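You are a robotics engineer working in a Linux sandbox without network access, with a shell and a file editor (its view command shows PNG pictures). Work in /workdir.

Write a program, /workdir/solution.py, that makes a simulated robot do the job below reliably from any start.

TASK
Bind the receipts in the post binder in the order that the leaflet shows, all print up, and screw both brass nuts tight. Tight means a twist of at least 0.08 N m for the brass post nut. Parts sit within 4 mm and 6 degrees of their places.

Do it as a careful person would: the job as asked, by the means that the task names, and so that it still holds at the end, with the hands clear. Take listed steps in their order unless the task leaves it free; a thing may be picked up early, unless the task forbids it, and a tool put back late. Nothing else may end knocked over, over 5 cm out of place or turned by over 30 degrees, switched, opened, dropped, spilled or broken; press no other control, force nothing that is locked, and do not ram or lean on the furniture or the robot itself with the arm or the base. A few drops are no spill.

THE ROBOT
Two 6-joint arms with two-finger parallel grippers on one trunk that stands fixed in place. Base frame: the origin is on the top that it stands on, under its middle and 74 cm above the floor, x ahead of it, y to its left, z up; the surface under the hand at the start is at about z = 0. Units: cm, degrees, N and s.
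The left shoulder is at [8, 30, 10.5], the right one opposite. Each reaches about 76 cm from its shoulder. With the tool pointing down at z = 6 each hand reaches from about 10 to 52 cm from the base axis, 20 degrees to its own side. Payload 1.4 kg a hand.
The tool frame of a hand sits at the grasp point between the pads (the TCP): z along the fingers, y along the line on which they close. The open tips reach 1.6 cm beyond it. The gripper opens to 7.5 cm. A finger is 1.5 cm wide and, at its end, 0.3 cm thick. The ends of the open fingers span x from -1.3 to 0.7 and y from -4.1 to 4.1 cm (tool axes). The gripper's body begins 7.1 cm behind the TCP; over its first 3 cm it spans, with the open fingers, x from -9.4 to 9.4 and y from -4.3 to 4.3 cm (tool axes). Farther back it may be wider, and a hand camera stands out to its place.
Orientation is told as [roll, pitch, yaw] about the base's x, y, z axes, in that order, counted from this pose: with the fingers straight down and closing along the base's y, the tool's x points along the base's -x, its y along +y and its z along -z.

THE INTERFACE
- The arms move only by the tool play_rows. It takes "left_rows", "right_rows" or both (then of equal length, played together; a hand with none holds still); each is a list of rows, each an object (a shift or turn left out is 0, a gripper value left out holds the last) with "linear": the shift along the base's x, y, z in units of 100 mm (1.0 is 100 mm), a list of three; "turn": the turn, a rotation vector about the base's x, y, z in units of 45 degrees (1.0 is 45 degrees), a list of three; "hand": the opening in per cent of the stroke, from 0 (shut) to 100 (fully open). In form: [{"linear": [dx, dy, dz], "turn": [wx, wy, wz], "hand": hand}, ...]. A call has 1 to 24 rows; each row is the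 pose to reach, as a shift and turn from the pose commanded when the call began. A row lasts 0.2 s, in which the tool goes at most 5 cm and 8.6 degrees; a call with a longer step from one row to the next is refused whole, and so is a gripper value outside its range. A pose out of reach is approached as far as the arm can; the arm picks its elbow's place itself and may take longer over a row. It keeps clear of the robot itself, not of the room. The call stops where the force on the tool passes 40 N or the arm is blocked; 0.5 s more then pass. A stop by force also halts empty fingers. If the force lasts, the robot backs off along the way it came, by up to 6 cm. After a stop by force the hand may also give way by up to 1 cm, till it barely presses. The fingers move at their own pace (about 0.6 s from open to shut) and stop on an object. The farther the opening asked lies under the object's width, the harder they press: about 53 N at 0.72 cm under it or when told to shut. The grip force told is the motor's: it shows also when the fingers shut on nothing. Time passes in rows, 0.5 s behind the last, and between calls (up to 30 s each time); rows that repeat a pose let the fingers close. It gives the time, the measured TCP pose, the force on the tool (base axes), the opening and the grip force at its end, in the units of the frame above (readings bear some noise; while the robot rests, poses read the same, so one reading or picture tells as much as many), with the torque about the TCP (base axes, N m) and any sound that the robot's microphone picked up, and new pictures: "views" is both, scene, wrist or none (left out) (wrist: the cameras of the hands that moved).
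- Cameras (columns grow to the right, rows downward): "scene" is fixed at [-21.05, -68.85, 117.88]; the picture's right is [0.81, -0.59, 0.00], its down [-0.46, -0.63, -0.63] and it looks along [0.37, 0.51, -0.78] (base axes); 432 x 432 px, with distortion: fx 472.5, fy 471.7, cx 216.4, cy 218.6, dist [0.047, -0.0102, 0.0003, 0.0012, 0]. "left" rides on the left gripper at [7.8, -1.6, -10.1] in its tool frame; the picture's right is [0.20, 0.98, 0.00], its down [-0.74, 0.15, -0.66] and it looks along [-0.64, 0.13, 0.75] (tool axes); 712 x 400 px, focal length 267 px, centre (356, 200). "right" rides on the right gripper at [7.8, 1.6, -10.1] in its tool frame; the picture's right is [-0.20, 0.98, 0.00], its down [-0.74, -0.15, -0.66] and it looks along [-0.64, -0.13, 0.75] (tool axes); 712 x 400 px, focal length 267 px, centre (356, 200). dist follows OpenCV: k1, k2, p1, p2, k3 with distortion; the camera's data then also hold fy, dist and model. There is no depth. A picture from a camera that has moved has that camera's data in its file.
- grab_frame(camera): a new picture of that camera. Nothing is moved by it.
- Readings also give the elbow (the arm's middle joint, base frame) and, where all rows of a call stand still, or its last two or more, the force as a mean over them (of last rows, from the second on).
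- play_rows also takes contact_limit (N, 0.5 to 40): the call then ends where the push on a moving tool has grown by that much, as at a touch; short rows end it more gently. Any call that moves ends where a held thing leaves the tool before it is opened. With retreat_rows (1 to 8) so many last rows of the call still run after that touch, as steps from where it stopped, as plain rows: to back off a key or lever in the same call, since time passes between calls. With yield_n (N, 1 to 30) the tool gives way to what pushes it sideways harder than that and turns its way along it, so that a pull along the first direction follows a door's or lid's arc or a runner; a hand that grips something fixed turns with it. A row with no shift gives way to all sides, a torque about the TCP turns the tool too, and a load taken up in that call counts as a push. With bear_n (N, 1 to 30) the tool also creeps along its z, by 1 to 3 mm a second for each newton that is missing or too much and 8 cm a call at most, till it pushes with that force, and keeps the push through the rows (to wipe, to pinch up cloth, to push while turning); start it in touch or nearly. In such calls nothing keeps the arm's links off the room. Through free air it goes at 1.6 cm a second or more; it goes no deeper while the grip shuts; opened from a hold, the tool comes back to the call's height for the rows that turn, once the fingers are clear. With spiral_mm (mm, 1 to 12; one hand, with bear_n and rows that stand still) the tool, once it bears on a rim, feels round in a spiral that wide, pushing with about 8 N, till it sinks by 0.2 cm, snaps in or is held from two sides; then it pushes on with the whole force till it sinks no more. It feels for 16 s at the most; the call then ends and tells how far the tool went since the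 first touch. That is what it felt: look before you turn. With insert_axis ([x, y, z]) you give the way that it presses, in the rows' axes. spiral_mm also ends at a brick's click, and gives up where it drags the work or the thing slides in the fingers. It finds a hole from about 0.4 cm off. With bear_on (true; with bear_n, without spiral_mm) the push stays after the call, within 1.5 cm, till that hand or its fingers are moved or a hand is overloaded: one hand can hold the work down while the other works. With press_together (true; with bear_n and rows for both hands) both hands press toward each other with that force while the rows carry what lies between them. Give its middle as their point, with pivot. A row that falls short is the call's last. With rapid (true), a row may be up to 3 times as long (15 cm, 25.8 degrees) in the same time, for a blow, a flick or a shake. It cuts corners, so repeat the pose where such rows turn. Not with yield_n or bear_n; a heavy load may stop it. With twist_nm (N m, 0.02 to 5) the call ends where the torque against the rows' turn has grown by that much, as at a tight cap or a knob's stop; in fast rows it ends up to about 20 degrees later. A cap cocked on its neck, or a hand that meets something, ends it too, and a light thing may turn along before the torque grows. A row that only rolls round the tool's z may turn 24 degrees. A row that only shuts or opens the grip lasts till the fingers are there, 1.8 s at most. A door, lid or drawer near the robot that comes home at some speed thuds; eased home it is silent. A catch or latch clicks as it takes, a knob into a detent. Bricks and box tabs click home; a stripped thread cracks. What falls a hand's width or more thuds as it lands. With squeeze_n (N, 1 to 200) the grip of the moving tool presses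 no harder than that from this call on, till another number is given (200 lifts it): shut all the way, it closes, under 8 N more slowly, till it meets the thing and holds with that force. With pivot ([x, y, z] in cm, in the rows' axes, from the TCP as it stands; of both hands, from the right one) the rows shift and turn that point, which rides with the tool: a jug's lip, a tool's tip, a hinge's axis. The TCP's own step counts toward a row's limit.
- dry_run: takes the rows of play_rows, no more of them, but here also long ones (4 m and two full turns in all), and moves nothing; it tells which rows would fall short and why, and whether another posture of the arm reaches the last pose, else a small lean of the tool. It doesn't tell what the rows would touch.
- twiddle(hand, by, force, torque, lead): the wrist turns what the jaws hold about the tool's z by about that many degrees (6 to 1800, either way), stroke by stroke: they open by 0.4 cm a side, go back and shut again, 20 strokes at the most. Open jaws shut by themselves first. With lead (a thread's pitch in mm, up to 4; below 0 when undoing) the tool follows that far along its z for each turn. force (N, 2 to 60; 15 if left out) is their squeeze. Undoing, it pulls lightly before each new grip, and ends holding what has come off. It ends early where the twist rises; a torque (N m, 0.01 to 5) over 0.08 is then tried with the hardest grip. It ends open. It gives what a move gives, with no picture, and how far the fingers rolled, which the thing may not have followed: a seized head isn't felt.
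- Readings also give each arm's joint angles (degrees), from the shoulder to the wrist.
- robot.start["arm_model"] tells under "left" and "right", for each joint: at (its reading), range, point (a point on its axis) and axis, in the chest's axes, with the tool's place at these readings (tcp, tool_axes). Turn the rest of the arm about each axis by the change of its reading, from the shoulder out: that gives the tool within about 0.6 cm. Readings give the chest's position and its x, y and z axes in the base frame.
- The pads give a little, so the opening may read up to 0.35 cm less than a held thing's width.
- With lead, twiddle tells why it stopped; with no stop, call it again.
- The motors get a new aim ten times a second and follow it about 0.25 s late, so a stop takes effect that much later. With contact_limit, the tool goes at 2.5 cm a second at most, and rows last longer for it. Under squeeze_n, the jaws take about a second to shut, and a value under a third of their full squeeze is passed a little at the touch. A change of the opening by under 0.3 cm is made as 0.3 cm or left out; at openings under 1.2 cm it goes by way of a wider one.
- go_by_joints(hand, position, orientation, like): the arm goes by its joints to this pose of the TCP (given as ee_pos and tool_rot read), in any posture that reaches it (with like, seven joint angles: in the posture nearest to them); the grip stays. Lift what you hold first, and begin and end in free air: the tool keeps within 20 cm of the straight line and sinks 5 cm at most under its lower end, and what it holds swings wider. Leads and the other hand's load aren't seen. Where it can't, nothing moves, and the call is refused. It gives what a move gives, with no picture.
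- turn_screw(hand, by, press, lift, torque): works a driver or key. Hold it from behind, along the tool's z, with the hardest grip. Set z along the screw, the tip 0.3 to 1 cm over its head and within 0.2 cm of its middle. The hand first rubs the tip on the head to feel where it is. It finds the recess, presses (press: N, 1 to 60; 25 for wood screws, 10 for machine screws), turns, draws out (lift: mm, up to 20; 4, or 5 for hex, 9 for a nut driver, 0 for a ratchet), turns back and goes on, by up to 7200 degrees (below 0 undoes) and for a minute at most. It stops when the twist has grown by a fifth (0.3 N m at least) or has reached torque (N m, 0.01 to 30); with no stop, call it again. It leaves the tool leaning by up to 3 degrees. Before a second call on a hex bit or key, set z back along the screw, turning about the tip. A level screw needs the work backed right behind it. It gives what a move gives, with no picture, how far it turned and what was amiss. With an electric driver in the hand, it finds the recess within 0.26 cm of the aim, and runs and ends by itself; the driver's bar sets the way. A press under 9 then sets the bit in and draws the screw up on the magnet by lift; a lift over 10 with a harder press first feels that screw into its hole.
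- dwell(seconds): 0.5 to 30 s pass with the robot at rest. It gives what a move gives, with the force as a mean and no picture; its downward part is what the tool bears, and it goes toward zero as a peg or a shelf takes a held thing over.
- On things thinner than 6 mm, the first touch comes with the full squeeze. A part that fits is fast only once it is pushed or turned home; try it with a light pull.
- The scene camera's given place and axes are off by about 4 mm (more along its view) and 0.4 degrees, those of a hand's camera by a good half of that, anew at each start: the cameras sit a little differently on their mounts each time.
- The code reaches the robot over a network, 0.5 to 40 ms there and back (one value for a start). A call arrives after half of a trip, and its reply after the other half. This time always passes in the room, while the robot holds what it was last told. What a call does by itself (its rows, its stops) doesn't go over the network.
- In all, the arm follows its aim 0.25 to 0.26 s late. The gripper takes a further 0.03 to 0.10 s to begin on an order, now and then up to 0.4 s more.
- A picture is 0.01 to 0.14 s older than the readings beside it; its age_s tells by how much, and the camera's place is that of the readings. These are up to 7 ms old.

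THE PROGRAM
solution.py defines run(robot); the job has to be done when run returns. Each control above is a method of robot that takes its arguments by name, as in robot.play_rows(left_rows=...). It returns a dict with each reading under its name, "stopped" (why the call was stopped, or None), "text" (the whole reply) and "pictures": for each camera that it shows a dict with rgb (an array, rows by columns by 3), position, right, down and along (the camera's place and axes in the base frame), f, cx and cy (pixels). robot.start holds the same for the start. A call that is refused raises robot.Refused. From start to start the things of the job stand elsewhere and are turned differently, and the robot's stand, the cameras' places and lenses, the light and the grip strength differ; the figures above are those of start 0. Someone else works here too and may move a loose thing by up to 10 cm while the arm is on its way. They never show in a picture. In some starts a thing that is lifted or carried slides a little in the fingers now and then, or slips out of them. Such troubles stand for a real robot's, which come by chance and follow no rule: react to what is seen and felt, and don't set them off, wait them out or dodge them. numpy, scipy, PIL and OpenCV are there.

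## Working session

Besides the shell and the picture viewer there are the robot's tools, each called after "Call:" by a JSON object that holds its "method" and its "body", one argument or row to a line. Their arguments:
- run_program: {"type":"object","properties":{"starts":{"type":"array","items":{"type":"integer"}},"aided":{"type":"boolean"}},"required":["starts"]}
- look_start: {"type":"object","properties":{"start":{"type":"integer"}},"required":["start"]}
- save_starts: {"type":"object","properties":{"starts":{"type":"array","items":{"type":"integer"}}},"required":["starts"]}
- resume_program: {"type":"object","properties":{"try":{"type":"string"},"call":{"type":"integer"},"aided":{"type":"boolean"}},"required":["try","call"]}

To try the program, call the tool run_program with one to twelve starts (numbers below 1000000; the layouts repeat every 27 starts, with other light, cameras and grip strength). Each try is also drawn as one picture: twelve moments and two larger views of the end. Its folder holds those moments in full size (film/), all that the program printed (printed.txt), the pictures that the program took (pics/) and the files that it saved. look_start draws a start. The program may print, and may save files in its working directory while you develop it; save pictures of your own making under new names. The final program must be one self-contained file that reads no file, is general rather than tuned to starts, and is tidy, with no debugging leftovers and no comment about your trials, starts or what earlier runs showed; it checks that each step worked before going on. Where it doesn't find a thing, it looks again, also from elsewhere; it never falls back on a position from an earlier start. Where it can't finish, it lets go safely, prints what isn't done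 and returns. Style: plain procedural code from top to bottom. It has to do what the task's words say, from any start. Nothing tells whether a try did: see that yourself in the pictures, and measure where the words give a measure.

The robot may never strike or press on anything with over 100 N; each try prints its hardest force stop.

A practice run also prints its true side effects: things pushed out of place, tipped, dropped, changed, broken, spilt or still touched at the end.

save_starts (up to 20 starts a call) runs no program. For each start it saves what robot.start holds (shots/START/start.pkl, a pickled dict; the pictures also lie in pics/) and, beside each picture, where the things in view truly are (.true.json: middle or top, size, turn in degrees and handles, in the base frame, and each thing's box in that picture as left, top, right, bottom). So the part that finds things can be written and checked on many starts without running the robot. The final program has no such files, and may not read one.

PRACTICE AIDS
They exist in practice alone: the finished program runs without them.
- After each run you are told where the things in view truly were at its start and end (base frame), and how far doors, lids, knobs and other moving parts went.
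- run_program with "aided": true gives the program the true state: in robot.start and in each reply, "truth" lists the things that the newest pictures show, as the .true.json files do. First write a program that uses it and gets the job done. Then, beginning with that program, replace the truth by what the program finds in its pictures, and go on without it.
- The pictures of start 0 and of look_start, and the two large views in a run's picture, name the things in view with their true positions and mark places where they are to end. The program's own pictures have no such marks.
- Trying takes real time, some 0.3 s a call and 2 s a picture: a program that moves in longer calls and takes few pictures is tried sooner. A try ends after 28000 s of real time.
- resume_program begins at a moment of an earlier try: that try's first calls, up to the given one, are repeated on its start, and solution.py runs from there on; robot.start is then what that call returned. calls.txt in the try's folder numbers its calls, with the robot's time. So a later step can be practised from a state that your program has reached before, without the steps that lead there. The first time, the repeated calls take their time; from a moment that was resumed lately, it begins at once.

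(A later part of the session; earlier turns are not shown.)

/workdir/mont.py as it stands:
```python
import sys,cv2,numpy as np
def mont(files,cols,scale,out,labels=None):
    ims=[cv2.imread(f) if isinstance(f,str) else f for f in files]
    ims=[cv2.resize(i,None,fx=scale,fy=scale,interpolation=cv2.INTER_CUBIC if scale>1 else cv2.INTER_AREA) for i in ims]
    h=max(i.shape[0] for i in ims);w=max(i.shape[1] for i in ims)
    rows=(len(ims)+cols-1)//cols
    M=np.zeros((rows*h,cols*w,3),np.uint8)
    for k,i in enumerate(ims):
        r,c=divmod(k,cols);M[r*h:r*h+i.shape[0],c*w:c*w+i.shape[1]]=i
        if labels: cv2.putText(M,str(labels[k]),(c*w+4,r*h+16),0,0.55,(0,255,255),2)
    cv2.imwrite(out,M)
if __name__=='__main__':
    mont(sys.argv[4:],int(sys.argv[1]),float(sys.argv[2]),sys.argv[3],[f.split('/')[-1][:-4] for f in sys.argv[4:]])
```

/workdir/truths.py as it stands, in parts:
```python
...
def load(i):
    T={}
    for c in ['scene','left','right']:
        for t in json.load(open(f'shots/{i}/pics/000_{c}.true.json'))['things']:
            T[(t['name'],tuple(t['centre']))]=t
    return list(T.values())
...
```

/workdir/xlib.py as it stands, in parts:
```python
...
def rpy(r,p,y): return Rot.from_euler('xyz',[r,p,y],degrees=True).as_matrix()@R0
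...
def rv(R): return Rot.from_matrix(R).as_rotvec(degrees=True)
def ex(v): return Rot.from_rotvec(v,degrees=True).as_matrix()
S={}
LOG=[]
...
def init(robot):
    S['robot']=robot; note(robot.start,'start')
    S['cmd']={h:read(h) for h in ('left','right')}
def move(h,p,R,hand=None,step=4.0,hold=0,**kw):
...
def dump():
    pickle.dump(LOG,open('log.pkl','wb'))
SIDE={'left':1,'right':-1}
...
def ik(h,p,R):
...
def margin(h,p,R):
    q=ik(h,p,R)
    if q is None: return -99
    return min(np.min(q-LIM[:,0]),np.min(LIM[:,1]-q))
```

View /workdir/v/a.png

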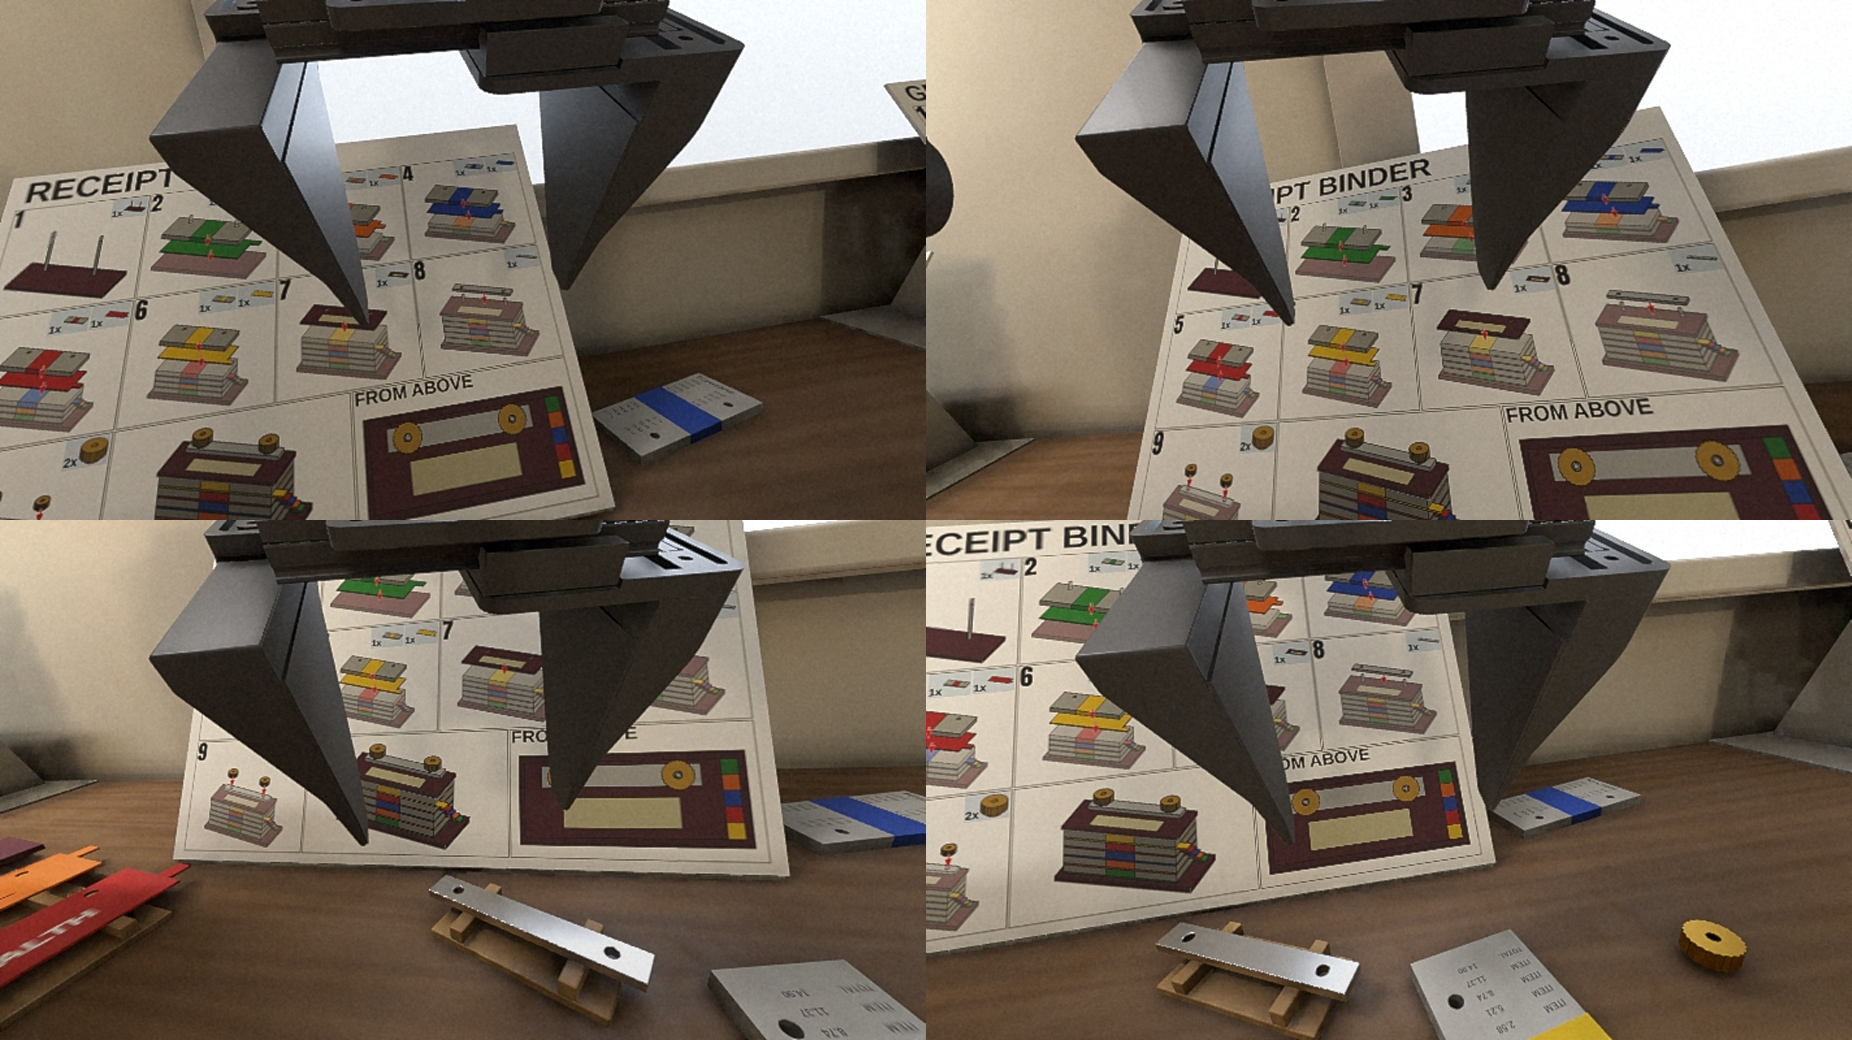

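View /workdir/v/b.png

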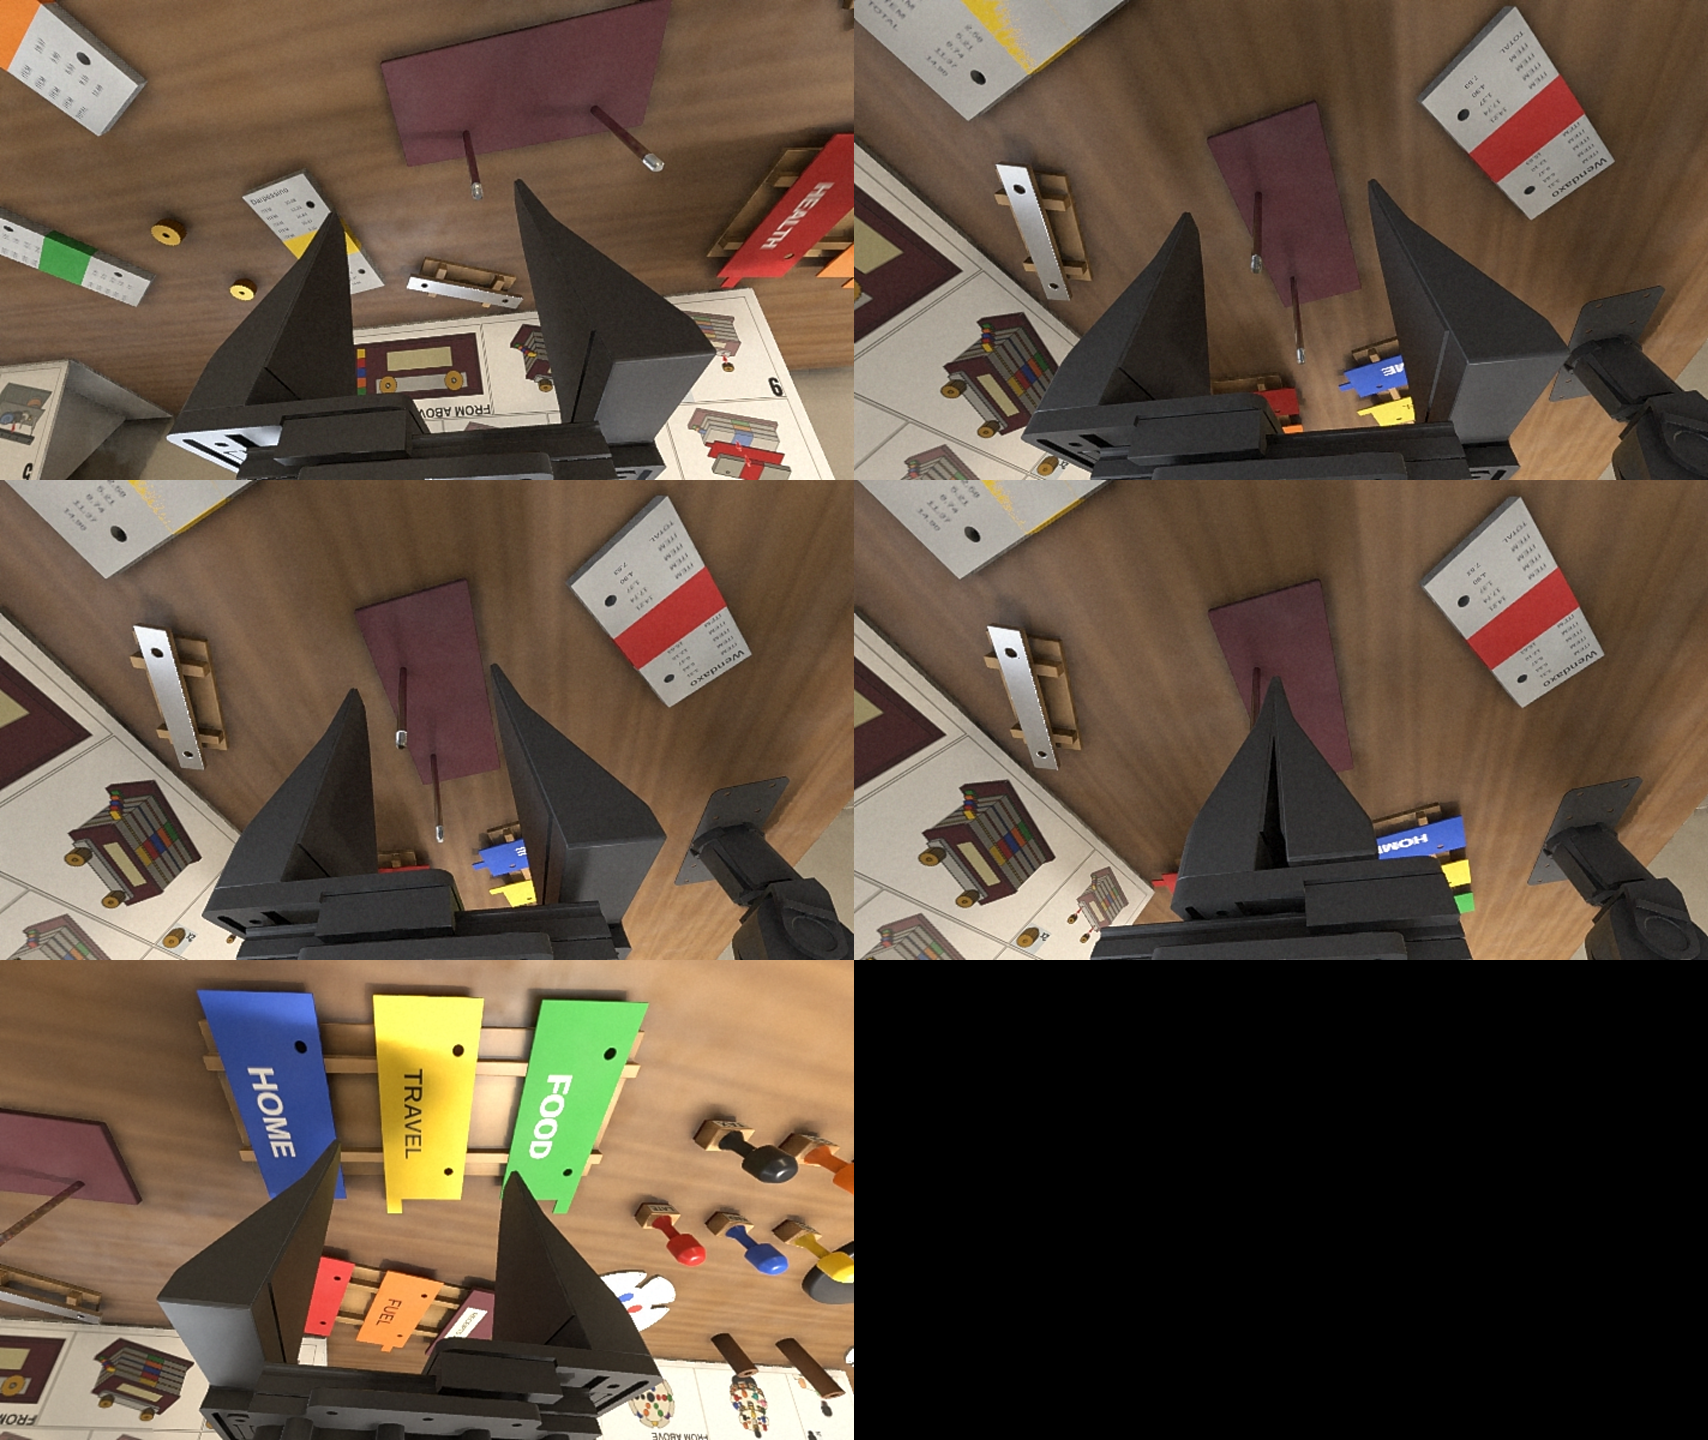

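```bash
cd /workdir; python3 -c "
from mont import *
P='runs/005_start0/pics/'
def c(f,x,y,w,h,s): return cv2.resize(cv2.imread(P+f)[y:y+h,x:x+w],None,fx=s,fy=s,interpolation=cv2.INTER_CUBIC)
mont([c('015_right.png',480,70,90,90,6),c('015_right.png',350,95,90,90,6),c('020_right.png',290,145,90,90,6),cv2.rotate(c('005_right.png',490,170,135,90,4),cv2.ROTATE_180),c('012_right.png',60,20,135,135,4),c('012_right.png',330,0,180,120,3)],3,1,'v/a.png')
"
```

```text
(no output)
```

View /workdir/v/a.png

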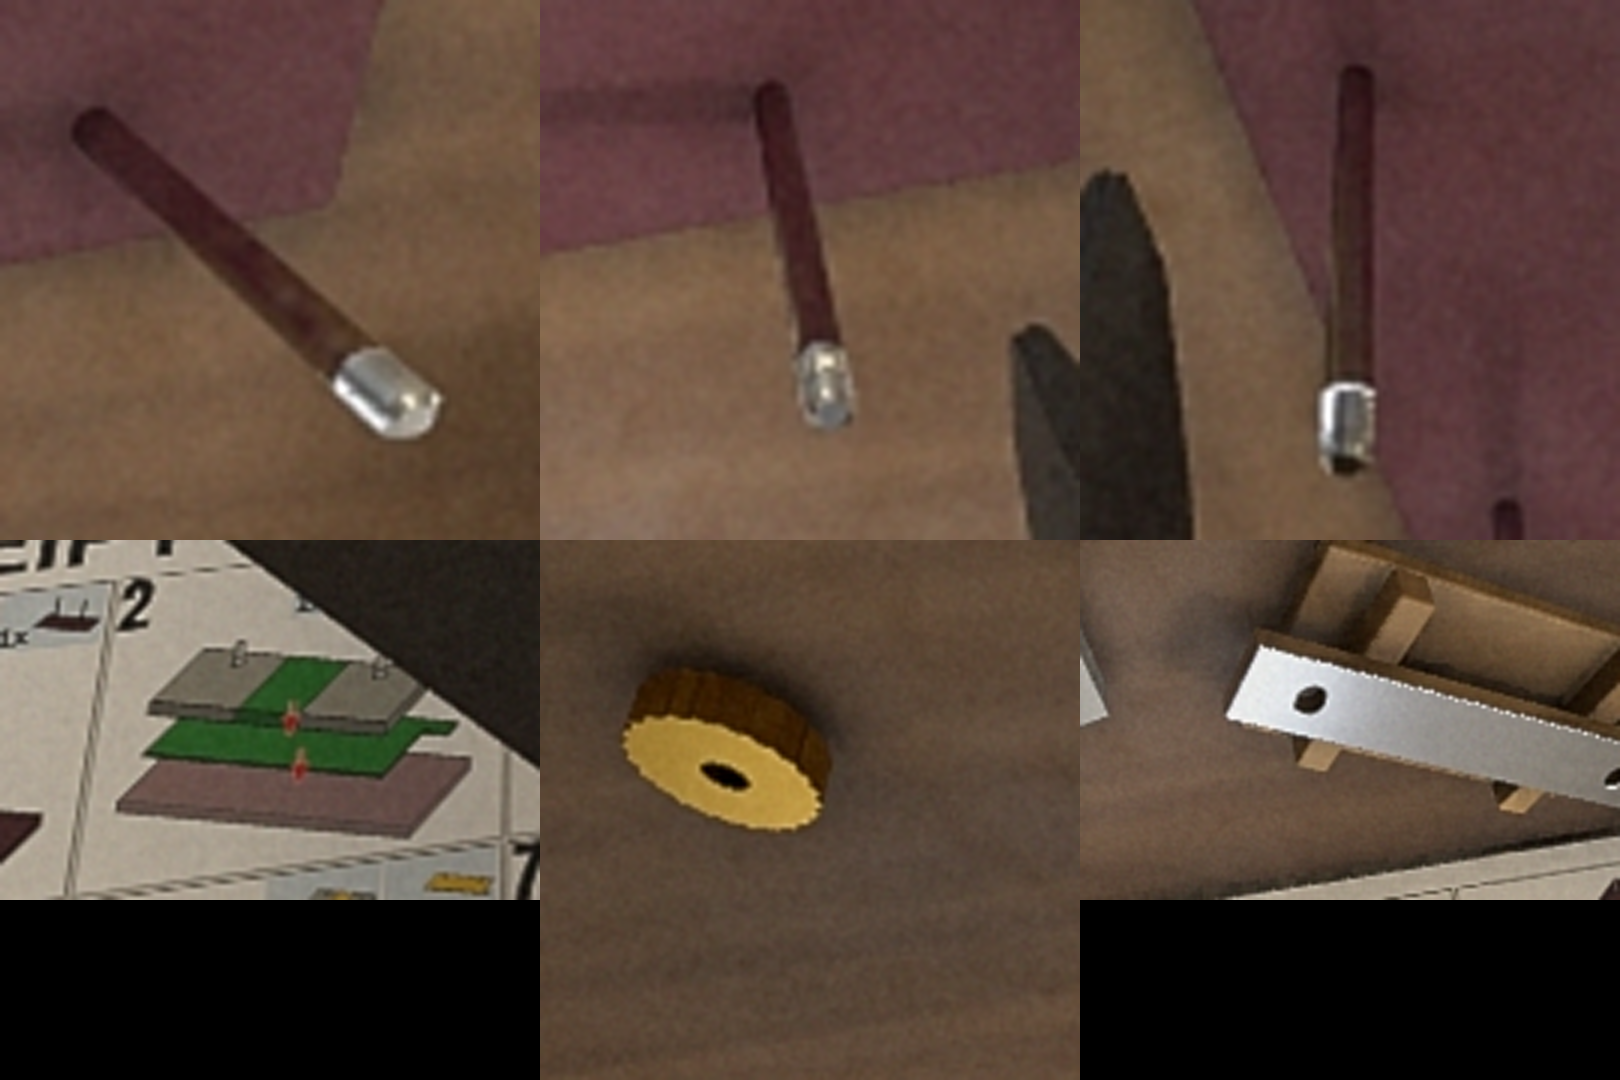

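```bash
cd /workdir; cat >> xlib.py <<'E'
def fk(h,q):
    s=SIDE[h]
    A=Rot.from_euler('z',-s*q[0],degrees=True).as_matrix()
    Y=lambda a:Rot.from_euler('y',a,degrees=True).as_matrix()
    p=np.array([2,0,0.])+Y(q[1])@[0,0,26.4]+Y(q[1]+q[2])@[-6,0,24.5]+Y(q[1]+q[2]+q[3])@[0,0,7.4]
    R=A@Rot.from_euler('YXZ',[q[1]+q[2]+q[3],-s*(q[4]-90),-s*q[5]],degrees=True).as_matrix()
    return np.array([6,30*s,10.5])+A@p+R@[4.4,0,16.63],R
E
cat > x1.py <<'E'
import io,contextlib
def quiet(*a,**k):
    with contextlib.redirect_stdout(io.StringIO()): r=move(*a,**k)
    LOG[-1]=('move',dict(r,cmd=S['cmd'][a[0]]))
    return r
def run(robot):
    init(robot)
    for h,p,R in (('right',(30,-10,11),rpy(0,-10,80)),('left',(34,16,11),rpy(0,-10,-80))):
        quiet(h,p,R)
        q0=ik(h,p,R)
        for a in list(np.arange(0,4.1,.4))+list(np.arange(3.6,-4.1,-.4))+list(np.arange(-3.6,2.1,.4)):
            quiet(h,*fk(h,q0+a*np.array([.5,.5,-.5,1,1,1])))
        rng=np.random.default_rng(0)
        for k in range(25):
            quiet(h,*fk(h,q0+rng.uniform(-1,1,6)*np.array([2,2,2,4,4,4])))
        quiet(h,(36,28*SIDE[h],12),rpy(0,-10,0))
    dump()
E
cat xlib.py x1.py > solution.py
```

```text
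(no output)
```

Call:
{"method": "run_program", "body": {
  "starts": [0]
}}

```text
start 0: the program ran to its end; ended at 117 s after 146 calls; force stops 0; side effects: none; picture: runs/006_start0/film.png
truly, at the start (base frame, cm): green tab card middle [24.2, 39.5, 1.4], turned 9.0 degrees; green banded receipt bundle middle [39.1, -38.7, 0.5], turned 35.0 degrees; orange tab card middle [47.6, 31.4, 1.4], turned -11.0 degrees; orange banded receipt bundle middle [22.5, -25.1, 0.5], turned 23.0 degrees; blue tab card middle [26.8, 22.5, 1.4], turned 9.0 degrees; blue banded receipt bundle middle [61.9, -27.4, 0.5], turned 103.0 degrees; red tab card middle [46.0, 23.0, 1.4], turned -11.0 degrees; red banded receipt bundle middle [17.6, 0.3, 0.5], turned -56.0 degrees; yellow tab card middle [25.5, 31.0, 1.4], turned 9.0 degrees; yellow banded receipt bundle middle [41.6, -14.4, 0.5], turned 10.0 degrees; binder front cover middle [48.5, 40.0, 1.6], turned -11.0 degrees; steel clamp strip middle [49.0, -3.0, 1.6], turned -117.0 degrees; brass post nut middle [45.6, -24.4, 0.7], turned -151.0 degrees; brass post nut middle [37.8, -26.4, 0.7], turned -145.0 degrees; card rest middle [46.9, 31.6, 0.7], turned -101.0 degrees; card rest middle [24.8, 30.9, 0.7], turned -81.0 degrees
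truly, at the end (base frame, cm): green tab card middle [24.2, 39.5, 1.4], turned 9.0 degrees; green banded receipt bundle middle [39.1, -38.7, 0.5], turned 35.0 degrees; orange tab card middle [47.6, 31.4, 1.4], turned -11.0 degrees; orange banded receipt bundle middle [22.5, -25.1, 0.5], turned 23.0 degrees; blue tab card middle [26.8, 22.5, 1.4], turned 9.0 degrees; blue banded receipt bundle middle [61.9, -27.4, 0.5], turned 103.0 degrees; red tab card middle [46.0, 23.0, 1.4], turned -11.0 degrees; red banded receipt bundle middle [17.6, 0.3, 0.5], turned -56.0 degrees; yellow tab card middle [25.5, 31.0, 1.4], turned 9.0 degrees; yellow banded receipt bundle middle [41.6, -14.4, 0.5], turned 10.0 degrees; binder front cover middle [48.5, 40.0, 1.6], turned -11.0 degrees; steel clamp strip middle [49.0, -3.0, 1.6], turned -117.0 degrees; brass post nut middle [45.6, -24.4, 0.7], turned -151.0 degrees; brass post nut middle [37.8, -26.4, 0.7], turned -145.0 degrees; card rest middle [24.8, 30.9, 0.7], turned -81.0 degrees; card rest middle [46.9, 31.6, 0.7], turned -101.0 degrees
```

```bash
cd /workdir; python3 -c "import matplotlib; print(matplotlib.__version__)"; python3 -c "import cv2,scipy,numpy; print(cv2.__version__,scipy.__version__,numpy.__version__)"; python3 - <<'E'
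from xlib import *
np.set_printoptions(precision=1,suppress=True,linewidth=200)
L=pickle.load(open('runs/006_start0/log.pkl','rb'))
L=[r for t,r in L if 'cmd' in r]
n=len(L)//2
img=np.full((800,1800,3),255,np.uint8)
for k,(h,rs) in enumerate((('right',L[:n]),('left',L[n:]))):
    C=np.array([ik(h,*r['cmd']) for r in rs]);Q=np.array([np.delete(r[h+'_joint angles'],2) for r in rs])
    for j in range(6):
        f=lambda c,q:(int(300*j+150+(c-C[0,j])*30),int(400*k+200-(q-C[0,j])*30))
        cv2.line(img,f(C[0,j]-5,C[0,j]-5),f(C[0,j]+5,C[0,j]+5),(200,200,200))
        for i in range(1,len(rs)-1):
            if i<47: cv2.line(img,f(C[i-1,j],Q[i-1,j]),f(C[i,j],Q[i,j]),(255,0,0))
            cv2.circle(img,f(C[i,j],Q[i,j]),2,(255,0,0) if i<47 else (0,0,255),-1)
    if k==0:
      for i in range(47,60): print(C[i]-C[i-1],Q[i]-Q[i-1],Q[i]-C[i])
cv2.imwrite('v/a.png',img)
E
```

```text
4.12.0 1.16.1 2.3.5
[-0.5 -1.9 -0.8 -5.9  0.5  1.3] [-0.1 -0.1 -1.2 -3.5  0.5  1. ] [-0.   0.9  0.7  1.4 -1.  -1. ]
[-0.1  1.8  2.   7.3  0.  -7.3] [-0.2  0.1  0.2  5.2  0.  -4.9] [-0.1 -0.9 -1.1 -0.8 -1.   1.4]
[ 1.  -2.8  0.7 -6.1  0.4  4.3] [ 0.4 -0.4  0.8 -3.5  0.3  1.3] [-0.7  1.5 -1.   1.8 -1.1 -1.6]
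[-2.2  1.6 -2.8 -0.4 -1.5  0.8] [-1.4  0.  -1.  -0.9 -0.2  1.2] [ 0.1 -0.   0.8  1.3  0.2 -1.3]
[ 1.3 -0.2  3.9  6.9  0.1  0. ] [ 0.5  0.   2.7  3.9 -0.2  0.2] [-0.6  0.1 -0.4 -1.6 -0.1 -1.1]
[ 0.3  0.  -3.4 -2.1 -1.3 -2.7] [ 0.7  0.  -1.8  0.2 -0.1 -0.5] [-0.2  0.1  1.2  0.6  1.1  1.1]
[-0.8  2.   3.2 -2.9  0.4  0.1] [-0.3  1.5  0.7 -2.4 -0.1 -0.2] [ 0.3 -0.4 -1.3  1.2  0.6  0.8]
[ 0.4 -2.2 -2.2  4.3 -2.8  2.4] [ 0.3  0.   0.   1.7 -2.   0.5] [ 0.2  1.8  0.9 -1.4  1.4 -1.1]
[-2.   2.   1.6 -5.2  5.2 -4.5] [-1.9  0.   0.2 -2.5  2.3 -1.9] [ 0.3 -0.2 -0.5  1.3 -1.5  1.5]
[ 1.  -2.7 -1.3  4.5 -5.2 -0.1] [ 0.3 -1.  -0.1  1.5 -2.1 -0.5] [-0.4  1.6  0.8 -1.7  1.6  1.1]
[ 0.3  0.2 -1.4 -1.7  0.5  5. ] [ 0.2 -0.2 -0.9  0.5 -0.5  2.2] [-0.5  1.2  1.3  0.6  0.5 -1.7]
[-0.8  3.   1.1 -3.8  2.6  2. ] [-0.3  0.6 -0.1 -2.5  1.   2.4] [ 0.  -1.2  0.1  1.9 -1.1 -1.3]
[ 1.   0.   0.5  2.6 -0.1  0.5] [ 0.4  0.2  0.  -0.2  0.2  0.7] [-0.5 -1.1 -0.4 -0.9 -0.9 -1.1]Traceback (most recent call last):
  File "<string>", line 1, in <module>
    import matplotlib; print(matplotlib.__version__)
    ^^^^^^^^^^^^^^^^^
ModuleNotFoundError: No module named 'matplotlib'
```

View /workdir/v/a.png

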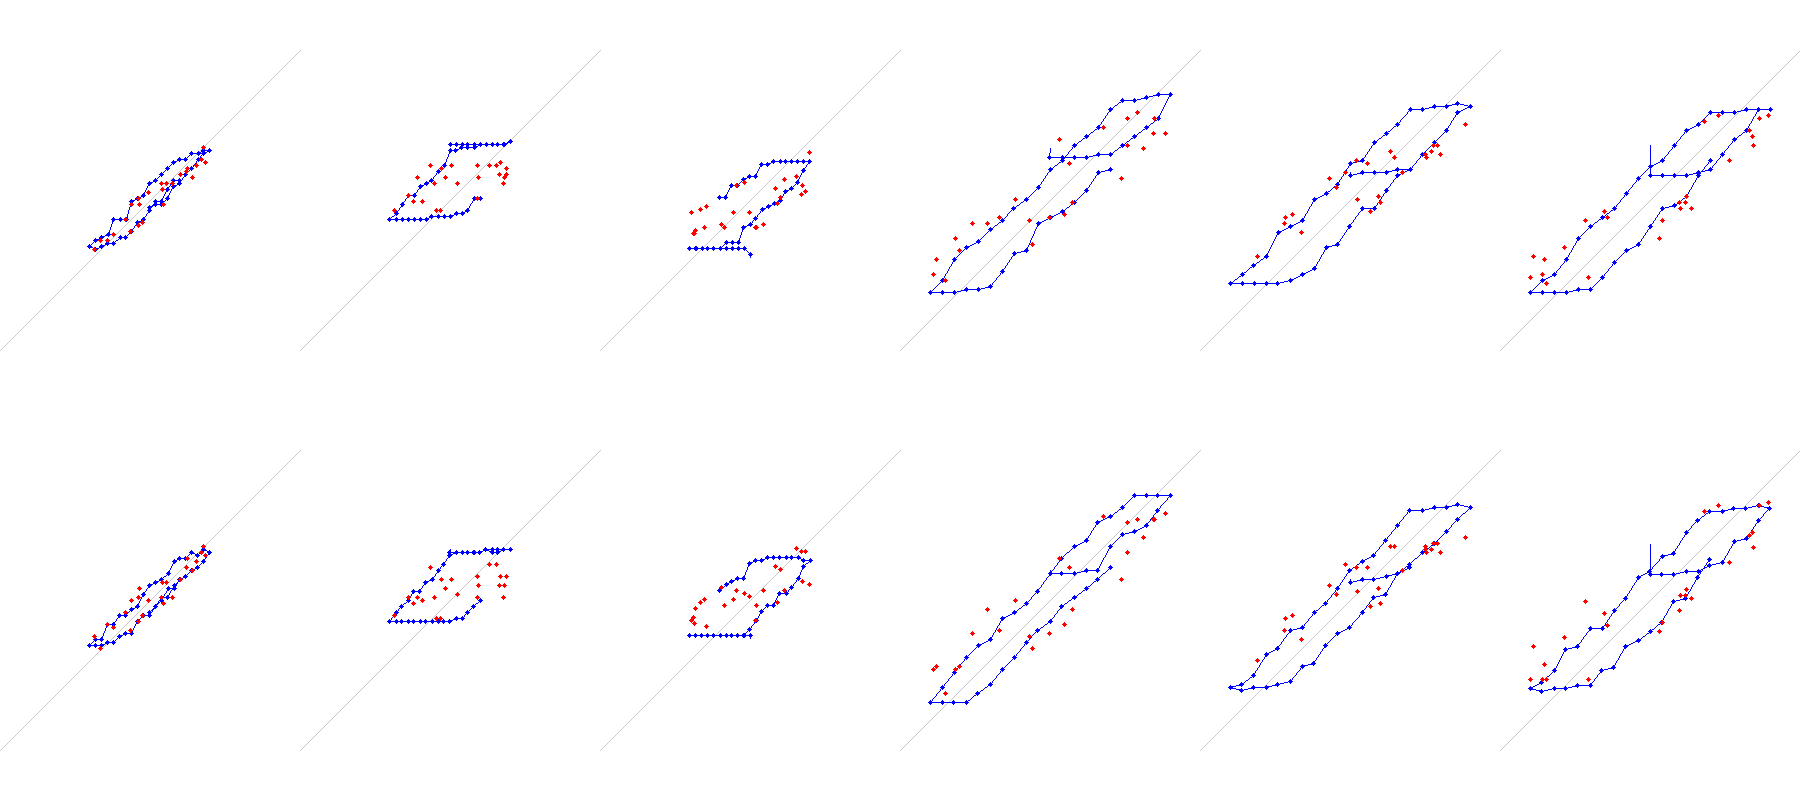

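```bash
cd /workdir; cat > x1.py <<'E'
import io,contextlib
def quiet(*a,**k):
    with contextlib.redirect_stdout(io.StringIO()): r=move(*a,**k)
    LOG[-1]=('move',dict(r,cmd=S['cmd'][a[0]]))
    return r
def run(robot):
    init(robot)
    rng=np.random.default_rng(1)
    for h in ('right','left'):
        s=SIDE[h]; n=0
        while n<24:
            p=np.array([rng.uniform(18,44),s*rng.uniform(-2,45),rng.uniform(12.5,16)])
            az=np.degrees(np.arctan2(p[1]-30*s,p[0]-6))
            R=ex([0,0,az])@ex([0,-rng.uniform(0,20),0])@rpy(0,0,rng.uniform(-90,90))
            p0,Ra=S['cmd'][h]
            if min(margin(h,p0+(p-p0)*t,ex(rv(R@Ra.T)*t)@Ra) for t in np.linspace(.05,1,20))<3: continue
            quiet(h,p,R,hold=2,views='wrist'); n+=1
        if h=='right':
            p,R=(30,-10,12),rpy(0,-10,80)
            quiet(h,(32,-25,12),rpy(0,-10,0));quiet(h,p,R)
            q0=ik(h,p,R)
            for a in list(np.arange(-2,0,.5))+list(np.arange(0,2,.1)):
                quiet(h,*fk(h,q0+a*np.array([.5,1,-1,1,1,1])))
            quiet(h,(32,-25,12),rpy(0,-10,0));quiet(h,(30,-45,13),rpy(0,-10,-30))
    dump()
E
cat xlib.py x1.py > solution.py
```

```text
(no output)
```

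Call:
{"method": "run_program", "body": {
  "starts": [0,3],
  "aided": true
}}

```text
start 0: the program ran to its end; ended at 169 s after 76 calls; force stops 0; side effects: none; picture: runs/007_start0/film.png
truly, at the start (base frame, cm): green tab card middle [24.2, 39.5, 1.4], turned 9.0 degrees; green banded receipt bundle middle [39.1, -38.7, 0.5], turned 35.0 degrees; orange tab card middle [47.6, 31.4, 1.4], turned -11.0 degrees; orange banded receipt bundle middle [22.5, -25.1, 0.5], turned 23.0 degrees; blue tab card middle [26.8, 22.5, 1.4], turned 9.0 degrees; blue banded receipt bundle middle [61.9, -27.4, 0.5], turned 103.0 degrees; red tab card middle [46.0, 23.0, 1.4], turned -11.0 degrees; red banded receipt bundle middle [17.6, 0.3, 0.5], turned -56.0 degrees; yellow tab card middle [25.5, 31.0, 1.4], turned 9.0 degrees; yellow banded receipt bundle middle [41.6, -14.4, 0.5], turned 10.0 degrees; binder front cover middle [48.5, 40.0, 1.6], turned -11.0 degrees; steel clamp strip middle [49.0, -3.0, 1.6], turned -117.0 degrees; brass post nut middle [45.6, -24.4, 0.7], turned -151.0 degrees; brass post nut middle [37.8, -26.4, 0.7], turned -145.0 degrees; card rest middle [46.9, 31.6, 0.7], turned -101.0 degrees; card rest middle [24.8, 30.9, 0.7], turned -81.0 degrees
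truly, at the end (base frame, cm): green tab card middle [24.2, 39.5, 1.4], turned 9.0 degrees; green banded receipt bundle middle [39.1, -38.7, 0.5], turned 35.0 degrees; orange tab card middle [47.6, 31.4, 1.4], turned -11.0 degrees; orange banded receipt bundle middle [22.5, -25.1, 0.5], turned 23.0 degrees; blue tab card middle [26.8, 22.5, 1.4], turned 9.0 degrees; blue banded receipt bundle middle [61.9, -27.4, 0.5], turned 103.0 degrees; red tab card middle [46.0, 23.0, 1.4], turned -11.0 degrees; red banded receipt bundle middle [17.6, 0.3, 0.5], turned -56.0 degrees; yellow tab card middle [25.5, 31.0, 1.4], turned 9.0 degrees; yellow banded receipt bundle middle [41.6, -14.4, 0.5], turned 10.0 degrees; binder front cover middle [48.5, 40.0, 1.6], turned -11.0 degrees; steel clamp strip middle [49.0, -3.0, 1.6], turned -117.0 degrees; brass post nut middle [45.6, -24.4, 0.7], turned -151.0 degrees; brass post nut middle [37.8, -26.4, 0.7], turned -145.0 degrees; binder back board middle [32.5, 2.4, 4.1], turned -90.0 degrees; blue gear middle [33.5, -58.0, 0.9], turned -90.0 degrees

start 3: the program ran to its end; ended at 171 s after 76 calls; force stops 0; side effects: none; picture: runs/007_start3/film.png
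truly, at the start (base frame, cm): green tab card middle [21.7, 40.7, 1.4], turned -1.0 degrees; green banded receipt bundle middle [45.0, -14.8, 0.5], turned -4.0 degrees; orange tab card middle [46.5, 35.9, 1.4], turned -2.0 degrees; orange banded receipt bundle middle [17.3, -9.5, 0.5], turned -25.0 degrees; blue tab card middle [21.5, 23.5, 1.4], turned -1.0 degrees; blue banded receipt bundle middle [39.7, -29.4, 0.5], turned -108.0 degrees; red tab card middle [46.1, 27.3, 1.4], turned -2.0 degrees; red banded receipt bundle middle [54.6, -33.2, 0.5], turned -116.0 degrees; yellow tab card middle [21.6, 32.1, 1.4], turned -1.0 degrees; yellow banded receipt bundle middle [46.5, -7.2, 0.5], turned 0.0 degrees; binder front cover middle [46.1, 44.5, 1.6], turned -2.0 degrees; steel clamp strip middle [43.1, 4.1, 1.6], turned -110.0 degrees; brass post nut middle [57.5, -21.6, 0.7], turned 107.0 degrees; brass post nut middle [22.2, -31.1, 0.7], turned -83.0 degrees; card rest middle [45.8, 35.9, 0.7], turned -92.0 degrees; card rest middle [20.9, 32.1, 0.7], turned -91.0 degrees
truly, at the end (base frame, cm): green tab card middle [21.7, 40.7, 1.4], turned -1.0 degrees; green banded receipt bundle middle [45.0, -14.8, 0.5], turned -4.0 degrees; orange tab card middle [46.5, 35.9, 1.4], turned -2.0 degrees; orange banded receipt bundle middle [17.3, -9.5, 0.5], turned -25.0 degrees; blue tab card middle [21.5, 23.5, 1.4], turned -1.0 degrees; blue banded receipt bundle middle [39.7, -29.4, 0.5], turned -108.0 degrees; red tab card middle [46.1, 27.3, 1.4], turned -2.0 degrees; red banded receipt bundle middle [54.6, -33.2, 0.5], turned -116.0 degrees; yellow tab card middle [21.6, 32.1, 1.4], turned -1.0 degrees; yellow banded receipt bundle middle [46.5, -7.2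, 0.5], turned 0.0 degrees; binder front cover middle [46.1, 44.5, 1.6], turned -2.0 degrees; steel clamp strip middle [43.1, 4.1, 1.6], turned -110.0 degrees; brass post nut middle [57.5, -21.6, 0.7], turned 107.0 degrees; brass post nut middle [22.2, -31.1, 0.7], turned -83.0 degrees; binder back board middle [32.5, 7.4, 4.1], turned -90.0 degrees; blue gear middle [33.5, -53.0, 0.9], turned -90.0 degrees
```

```bash
cd /workdir; cat > xv.py <<'E'
from xlib import *
def cam_of(pic):
    return dict(rgb=pic['rgb'],p=np.array(pic['position'],float),R=Rot.from_matrix(np.array([pic['right'],pic['down'],pic['along']]).T).as_matrix(),f=pic['f'],c=np.array([pic['cx'],pic['cy']]))
def proj(cam,P):
    q=(np.asarray(P)-cam['p'])@cam['R']
    return q[...,:2]/np.maximum(q[...,2:],1e-3)*cam['f']+cam['c']
def rz(a): return ex([0,0,a])
def box(t):
    l,w,_=t['size']; z0,z1=t['foot_top_z']
    if 'back' in t['name']: z1=0.5
    c=np.array([[l,w],[l,-w],[-l,-w],[-l,w]])/2
    return np.c_[c,np.full(4,z1)]@rz(t['yaw']).T+[t['centre'][0],t['centre'][1],0]
def truth_of(L):
    T={}
    for tag,r in L:
        for t in r.get('truth',[]): T[(t['name'],tuple(t['centre']))]=t
    return list(T.values())
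E
python3 - <<'E'
from xv import *
from mont import mont
np.set_printoptions(precision=2,suppress=True,linewidth=200)
L=pickle.load(open('runs/007_start0/log.pkl','rb'))
T=truth_of(L)
print([(t['name'],t['centre'],t['size']) for t in T if 'bundle' not in t['name'] and 'card' not in t['name']])
ims=[]
for tag,r in L[1:]:
    for h,pic in r.get('pictures',{}).items():
        cam=cam_of(pic); im=pic['rgb'][...,::-1].copy()
        for t in T:
            B=box(t)
            if (((B-cam['p'])@cam['R'])[:,2]>2).all(): cv2.polylines(im,[proj(cam,B).astype(np.int32)],True,(255,255,0))
        ims.append(im)
mont(ims[::4],3,.8,'v/a.png')
rs=[r for t,r in L if 'cmd' in r and not r.get('pictures')]
for r in rs[-27:-2]:
    q=ik('right',r['right_ee_pos'],rpy(*r['right_tool_rot']));print(q,q-ik('right',*r['cmd']),r['right_ee_pos'])
E
```

```text
[('binder front cover', [48.5, 40.0, 1.6], [13.6, 5.6, 0.5]), ('steel clamp strip', [49.0, -3.0, 1.6], [11.0, 1.6, 0.5]), ('brass post nut', [45.6, -24.4, 0.7], [2.2, 2.2, 1.3]), ('brass post nut', [37.8, -26.4, 0.7], [2.2, 2.2, 1.3]), ('binder back board', [32.5, 2.4, 4.1], [15.6, 6.8, 8.3]), ('blue gear', [33.5, -58.0, 0.9], [6.0, 6.0, 1.8]), ('black gear', [25.5, -58.0, 1.0], [5.7, 5.7, 1.9]), ('small red stamp', [30.5, 51.5, 2.9], [2.5, 1.9, 5.8]), ('small black stamp', [23.0, 51.5, 2.9], [2.5, 1.9, 5.8])]
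[ 41.38   7.95  96.25  67.27  84.89 -35.86] [-0.07 -1.04  1.23 -0.88  1.1   2.26] [29.93, -10.36, 12.0]
[ 40.95   7.78  96.38  67.3   83.19 -38.83] [ 0.49  0.79 -0.63  1.15  1.4   1.28] [29.92, -10.26, 12.0]
[ 40.92   7.89  96.2   67.32  82.94 -39.14] [ 0.22  0.4  -0.31  0.67  0.65  0.47] [29.96, -10.17, 12.02]
[ 40.96   7.87  96.23  67.31  82.95 -39.11] [ 0.   -0.12  0.22  0.16  0.16  0.01] [29.94, -10.16, 12.02]
[ 41.09   7.95  96.21  67.31  83.03 -38.99] [-0.12 -0.54  0.7  -0.34 -0.26 -0.38] [29.91, -10.12, 11.99]
[ 41.29   7.9   96.31  67.4   83.17 -38.91] [-0.17 -1.08  1.3  -0.75 -0.62 -0.8 ] [29.8, -10.12, 11.97]
[ 41.29   7.9   96.28  67.43  83.17 -38.91] [-0.22 -1.18  1.37 -0.82 -0.72 -0.9 ] [29.8, -10.12, 11.98]
[ 41.25   8.09  96.18  67.61  83.16 -38.78] [-0.31 -1.1   1.37 -0.74 -0.83 -0.87] [29.78, -10.15, 11.93]
[ 41.25   8.09  96.18  67.59  83.17 -38.68] [-0.36 -1.2   1.47 -0.86 -0.91 -0.87] [29.78, -10.15, 11.93]
[ 41.3    8.24  96.13  67.57  83.24 -38.64] [-0.36 -1.15  1.52 -0.98 -0.94 -0.93] [29.8, -10.12, 11.88]
[ 41.32   8.35  95.87  67.83  83.27 -38.34] [-0.39 -1.14  1.36 -0.82 -1.02 -0.72] [29.78, -10.11, 11.94]
[ 41.34   8.49  95.8   67.97  83.32 -38.34] [-0.42 -1.1   1.39 -0.78 -1.07 -0.83] [29.76, -10.13, 11.9]
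[ 41.69   8.64  95.75  67.98  83.67 -38.31] [-0.12 -1.05  1.44 -0.87 -0.82 -0.89] [29.72, -10.05, 11.85]
[ 41.72   8.67  95.74  67.96  83.83 -38.18] [-0.14 -1.12  1.53 -0.99 -0.76 -0.86] [29.74, -10.06, 11.84]
[ 41.74   9.19  95.03  68.4   83.84 -37.88] [-0.16 -0.69  0.92 -0.65 -0.85 -0.67] [29.81, -9.96, 11.89]
[ 41.74   9.16  95.11  68.35  83.84 -37.88] [-0.21 -0.83  1.1  -0.8  -0.95 -0.77] [29.8, -9.97, 11.87]
[ 41.74   9.19  95.05  68.38  83.84 -37.88] [-0.26 -0.89  1.14 -0.87 -1.05 -0.87] [29.81, -9.96, 11.88]
[ 41.72   9.32  94.74  68.66  84.2  -37.72] [-0.34 -0.87  0.93 -0.69 -0.79 -0.81] [29.89, -10.04, 11.96]
[ 41.85   9.66  94.64  68.77  84.39 -37.53] [-0.26 -0.62  0.93 -0.68 -0.69 -0.71] [29.87, -10.02, 11.83]
[ 41.84   9.7   94.57  68.94  84.37 -37.55] [-0.32 -0.68  0.96 -0.61 -0.81 -0.84] [29.84, -10.05, 11.84]
[ 41.84   9.7   94.57  68.94  84.37 -37.55] [-0.37 -0.78  1.06 -0.71 -0.91 -0.94] [29.84, -10.05, 11.84]
[ 41.89   9.61  94.65  68.8   84.4  -37.49] [-0.37 -0.97  1.24 -0.95 -0.99 -0.97] [29.84, -10.02, 11.85]
[ 41.91   9.75  94.57  69.07  84.47 -37.1 ] [-0.4  -0.94  1.26 -0.78 -1.02 -0.68] [29.76, -10.07, 11.82]
[ 42.08   9.86  94.26  69.2   84.91 -37.12] [-0.28 -0.93  1.05 -0.76 -0.68 -0.81] [29.85, -10.04, 11.91]
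[ 42.08   9.89  94.2   69.22  84.91 -37.12] [-0.33 -1.    1.09 -0.83 -0.78 -0.91] [29.86, -10.03, 11.92]
```

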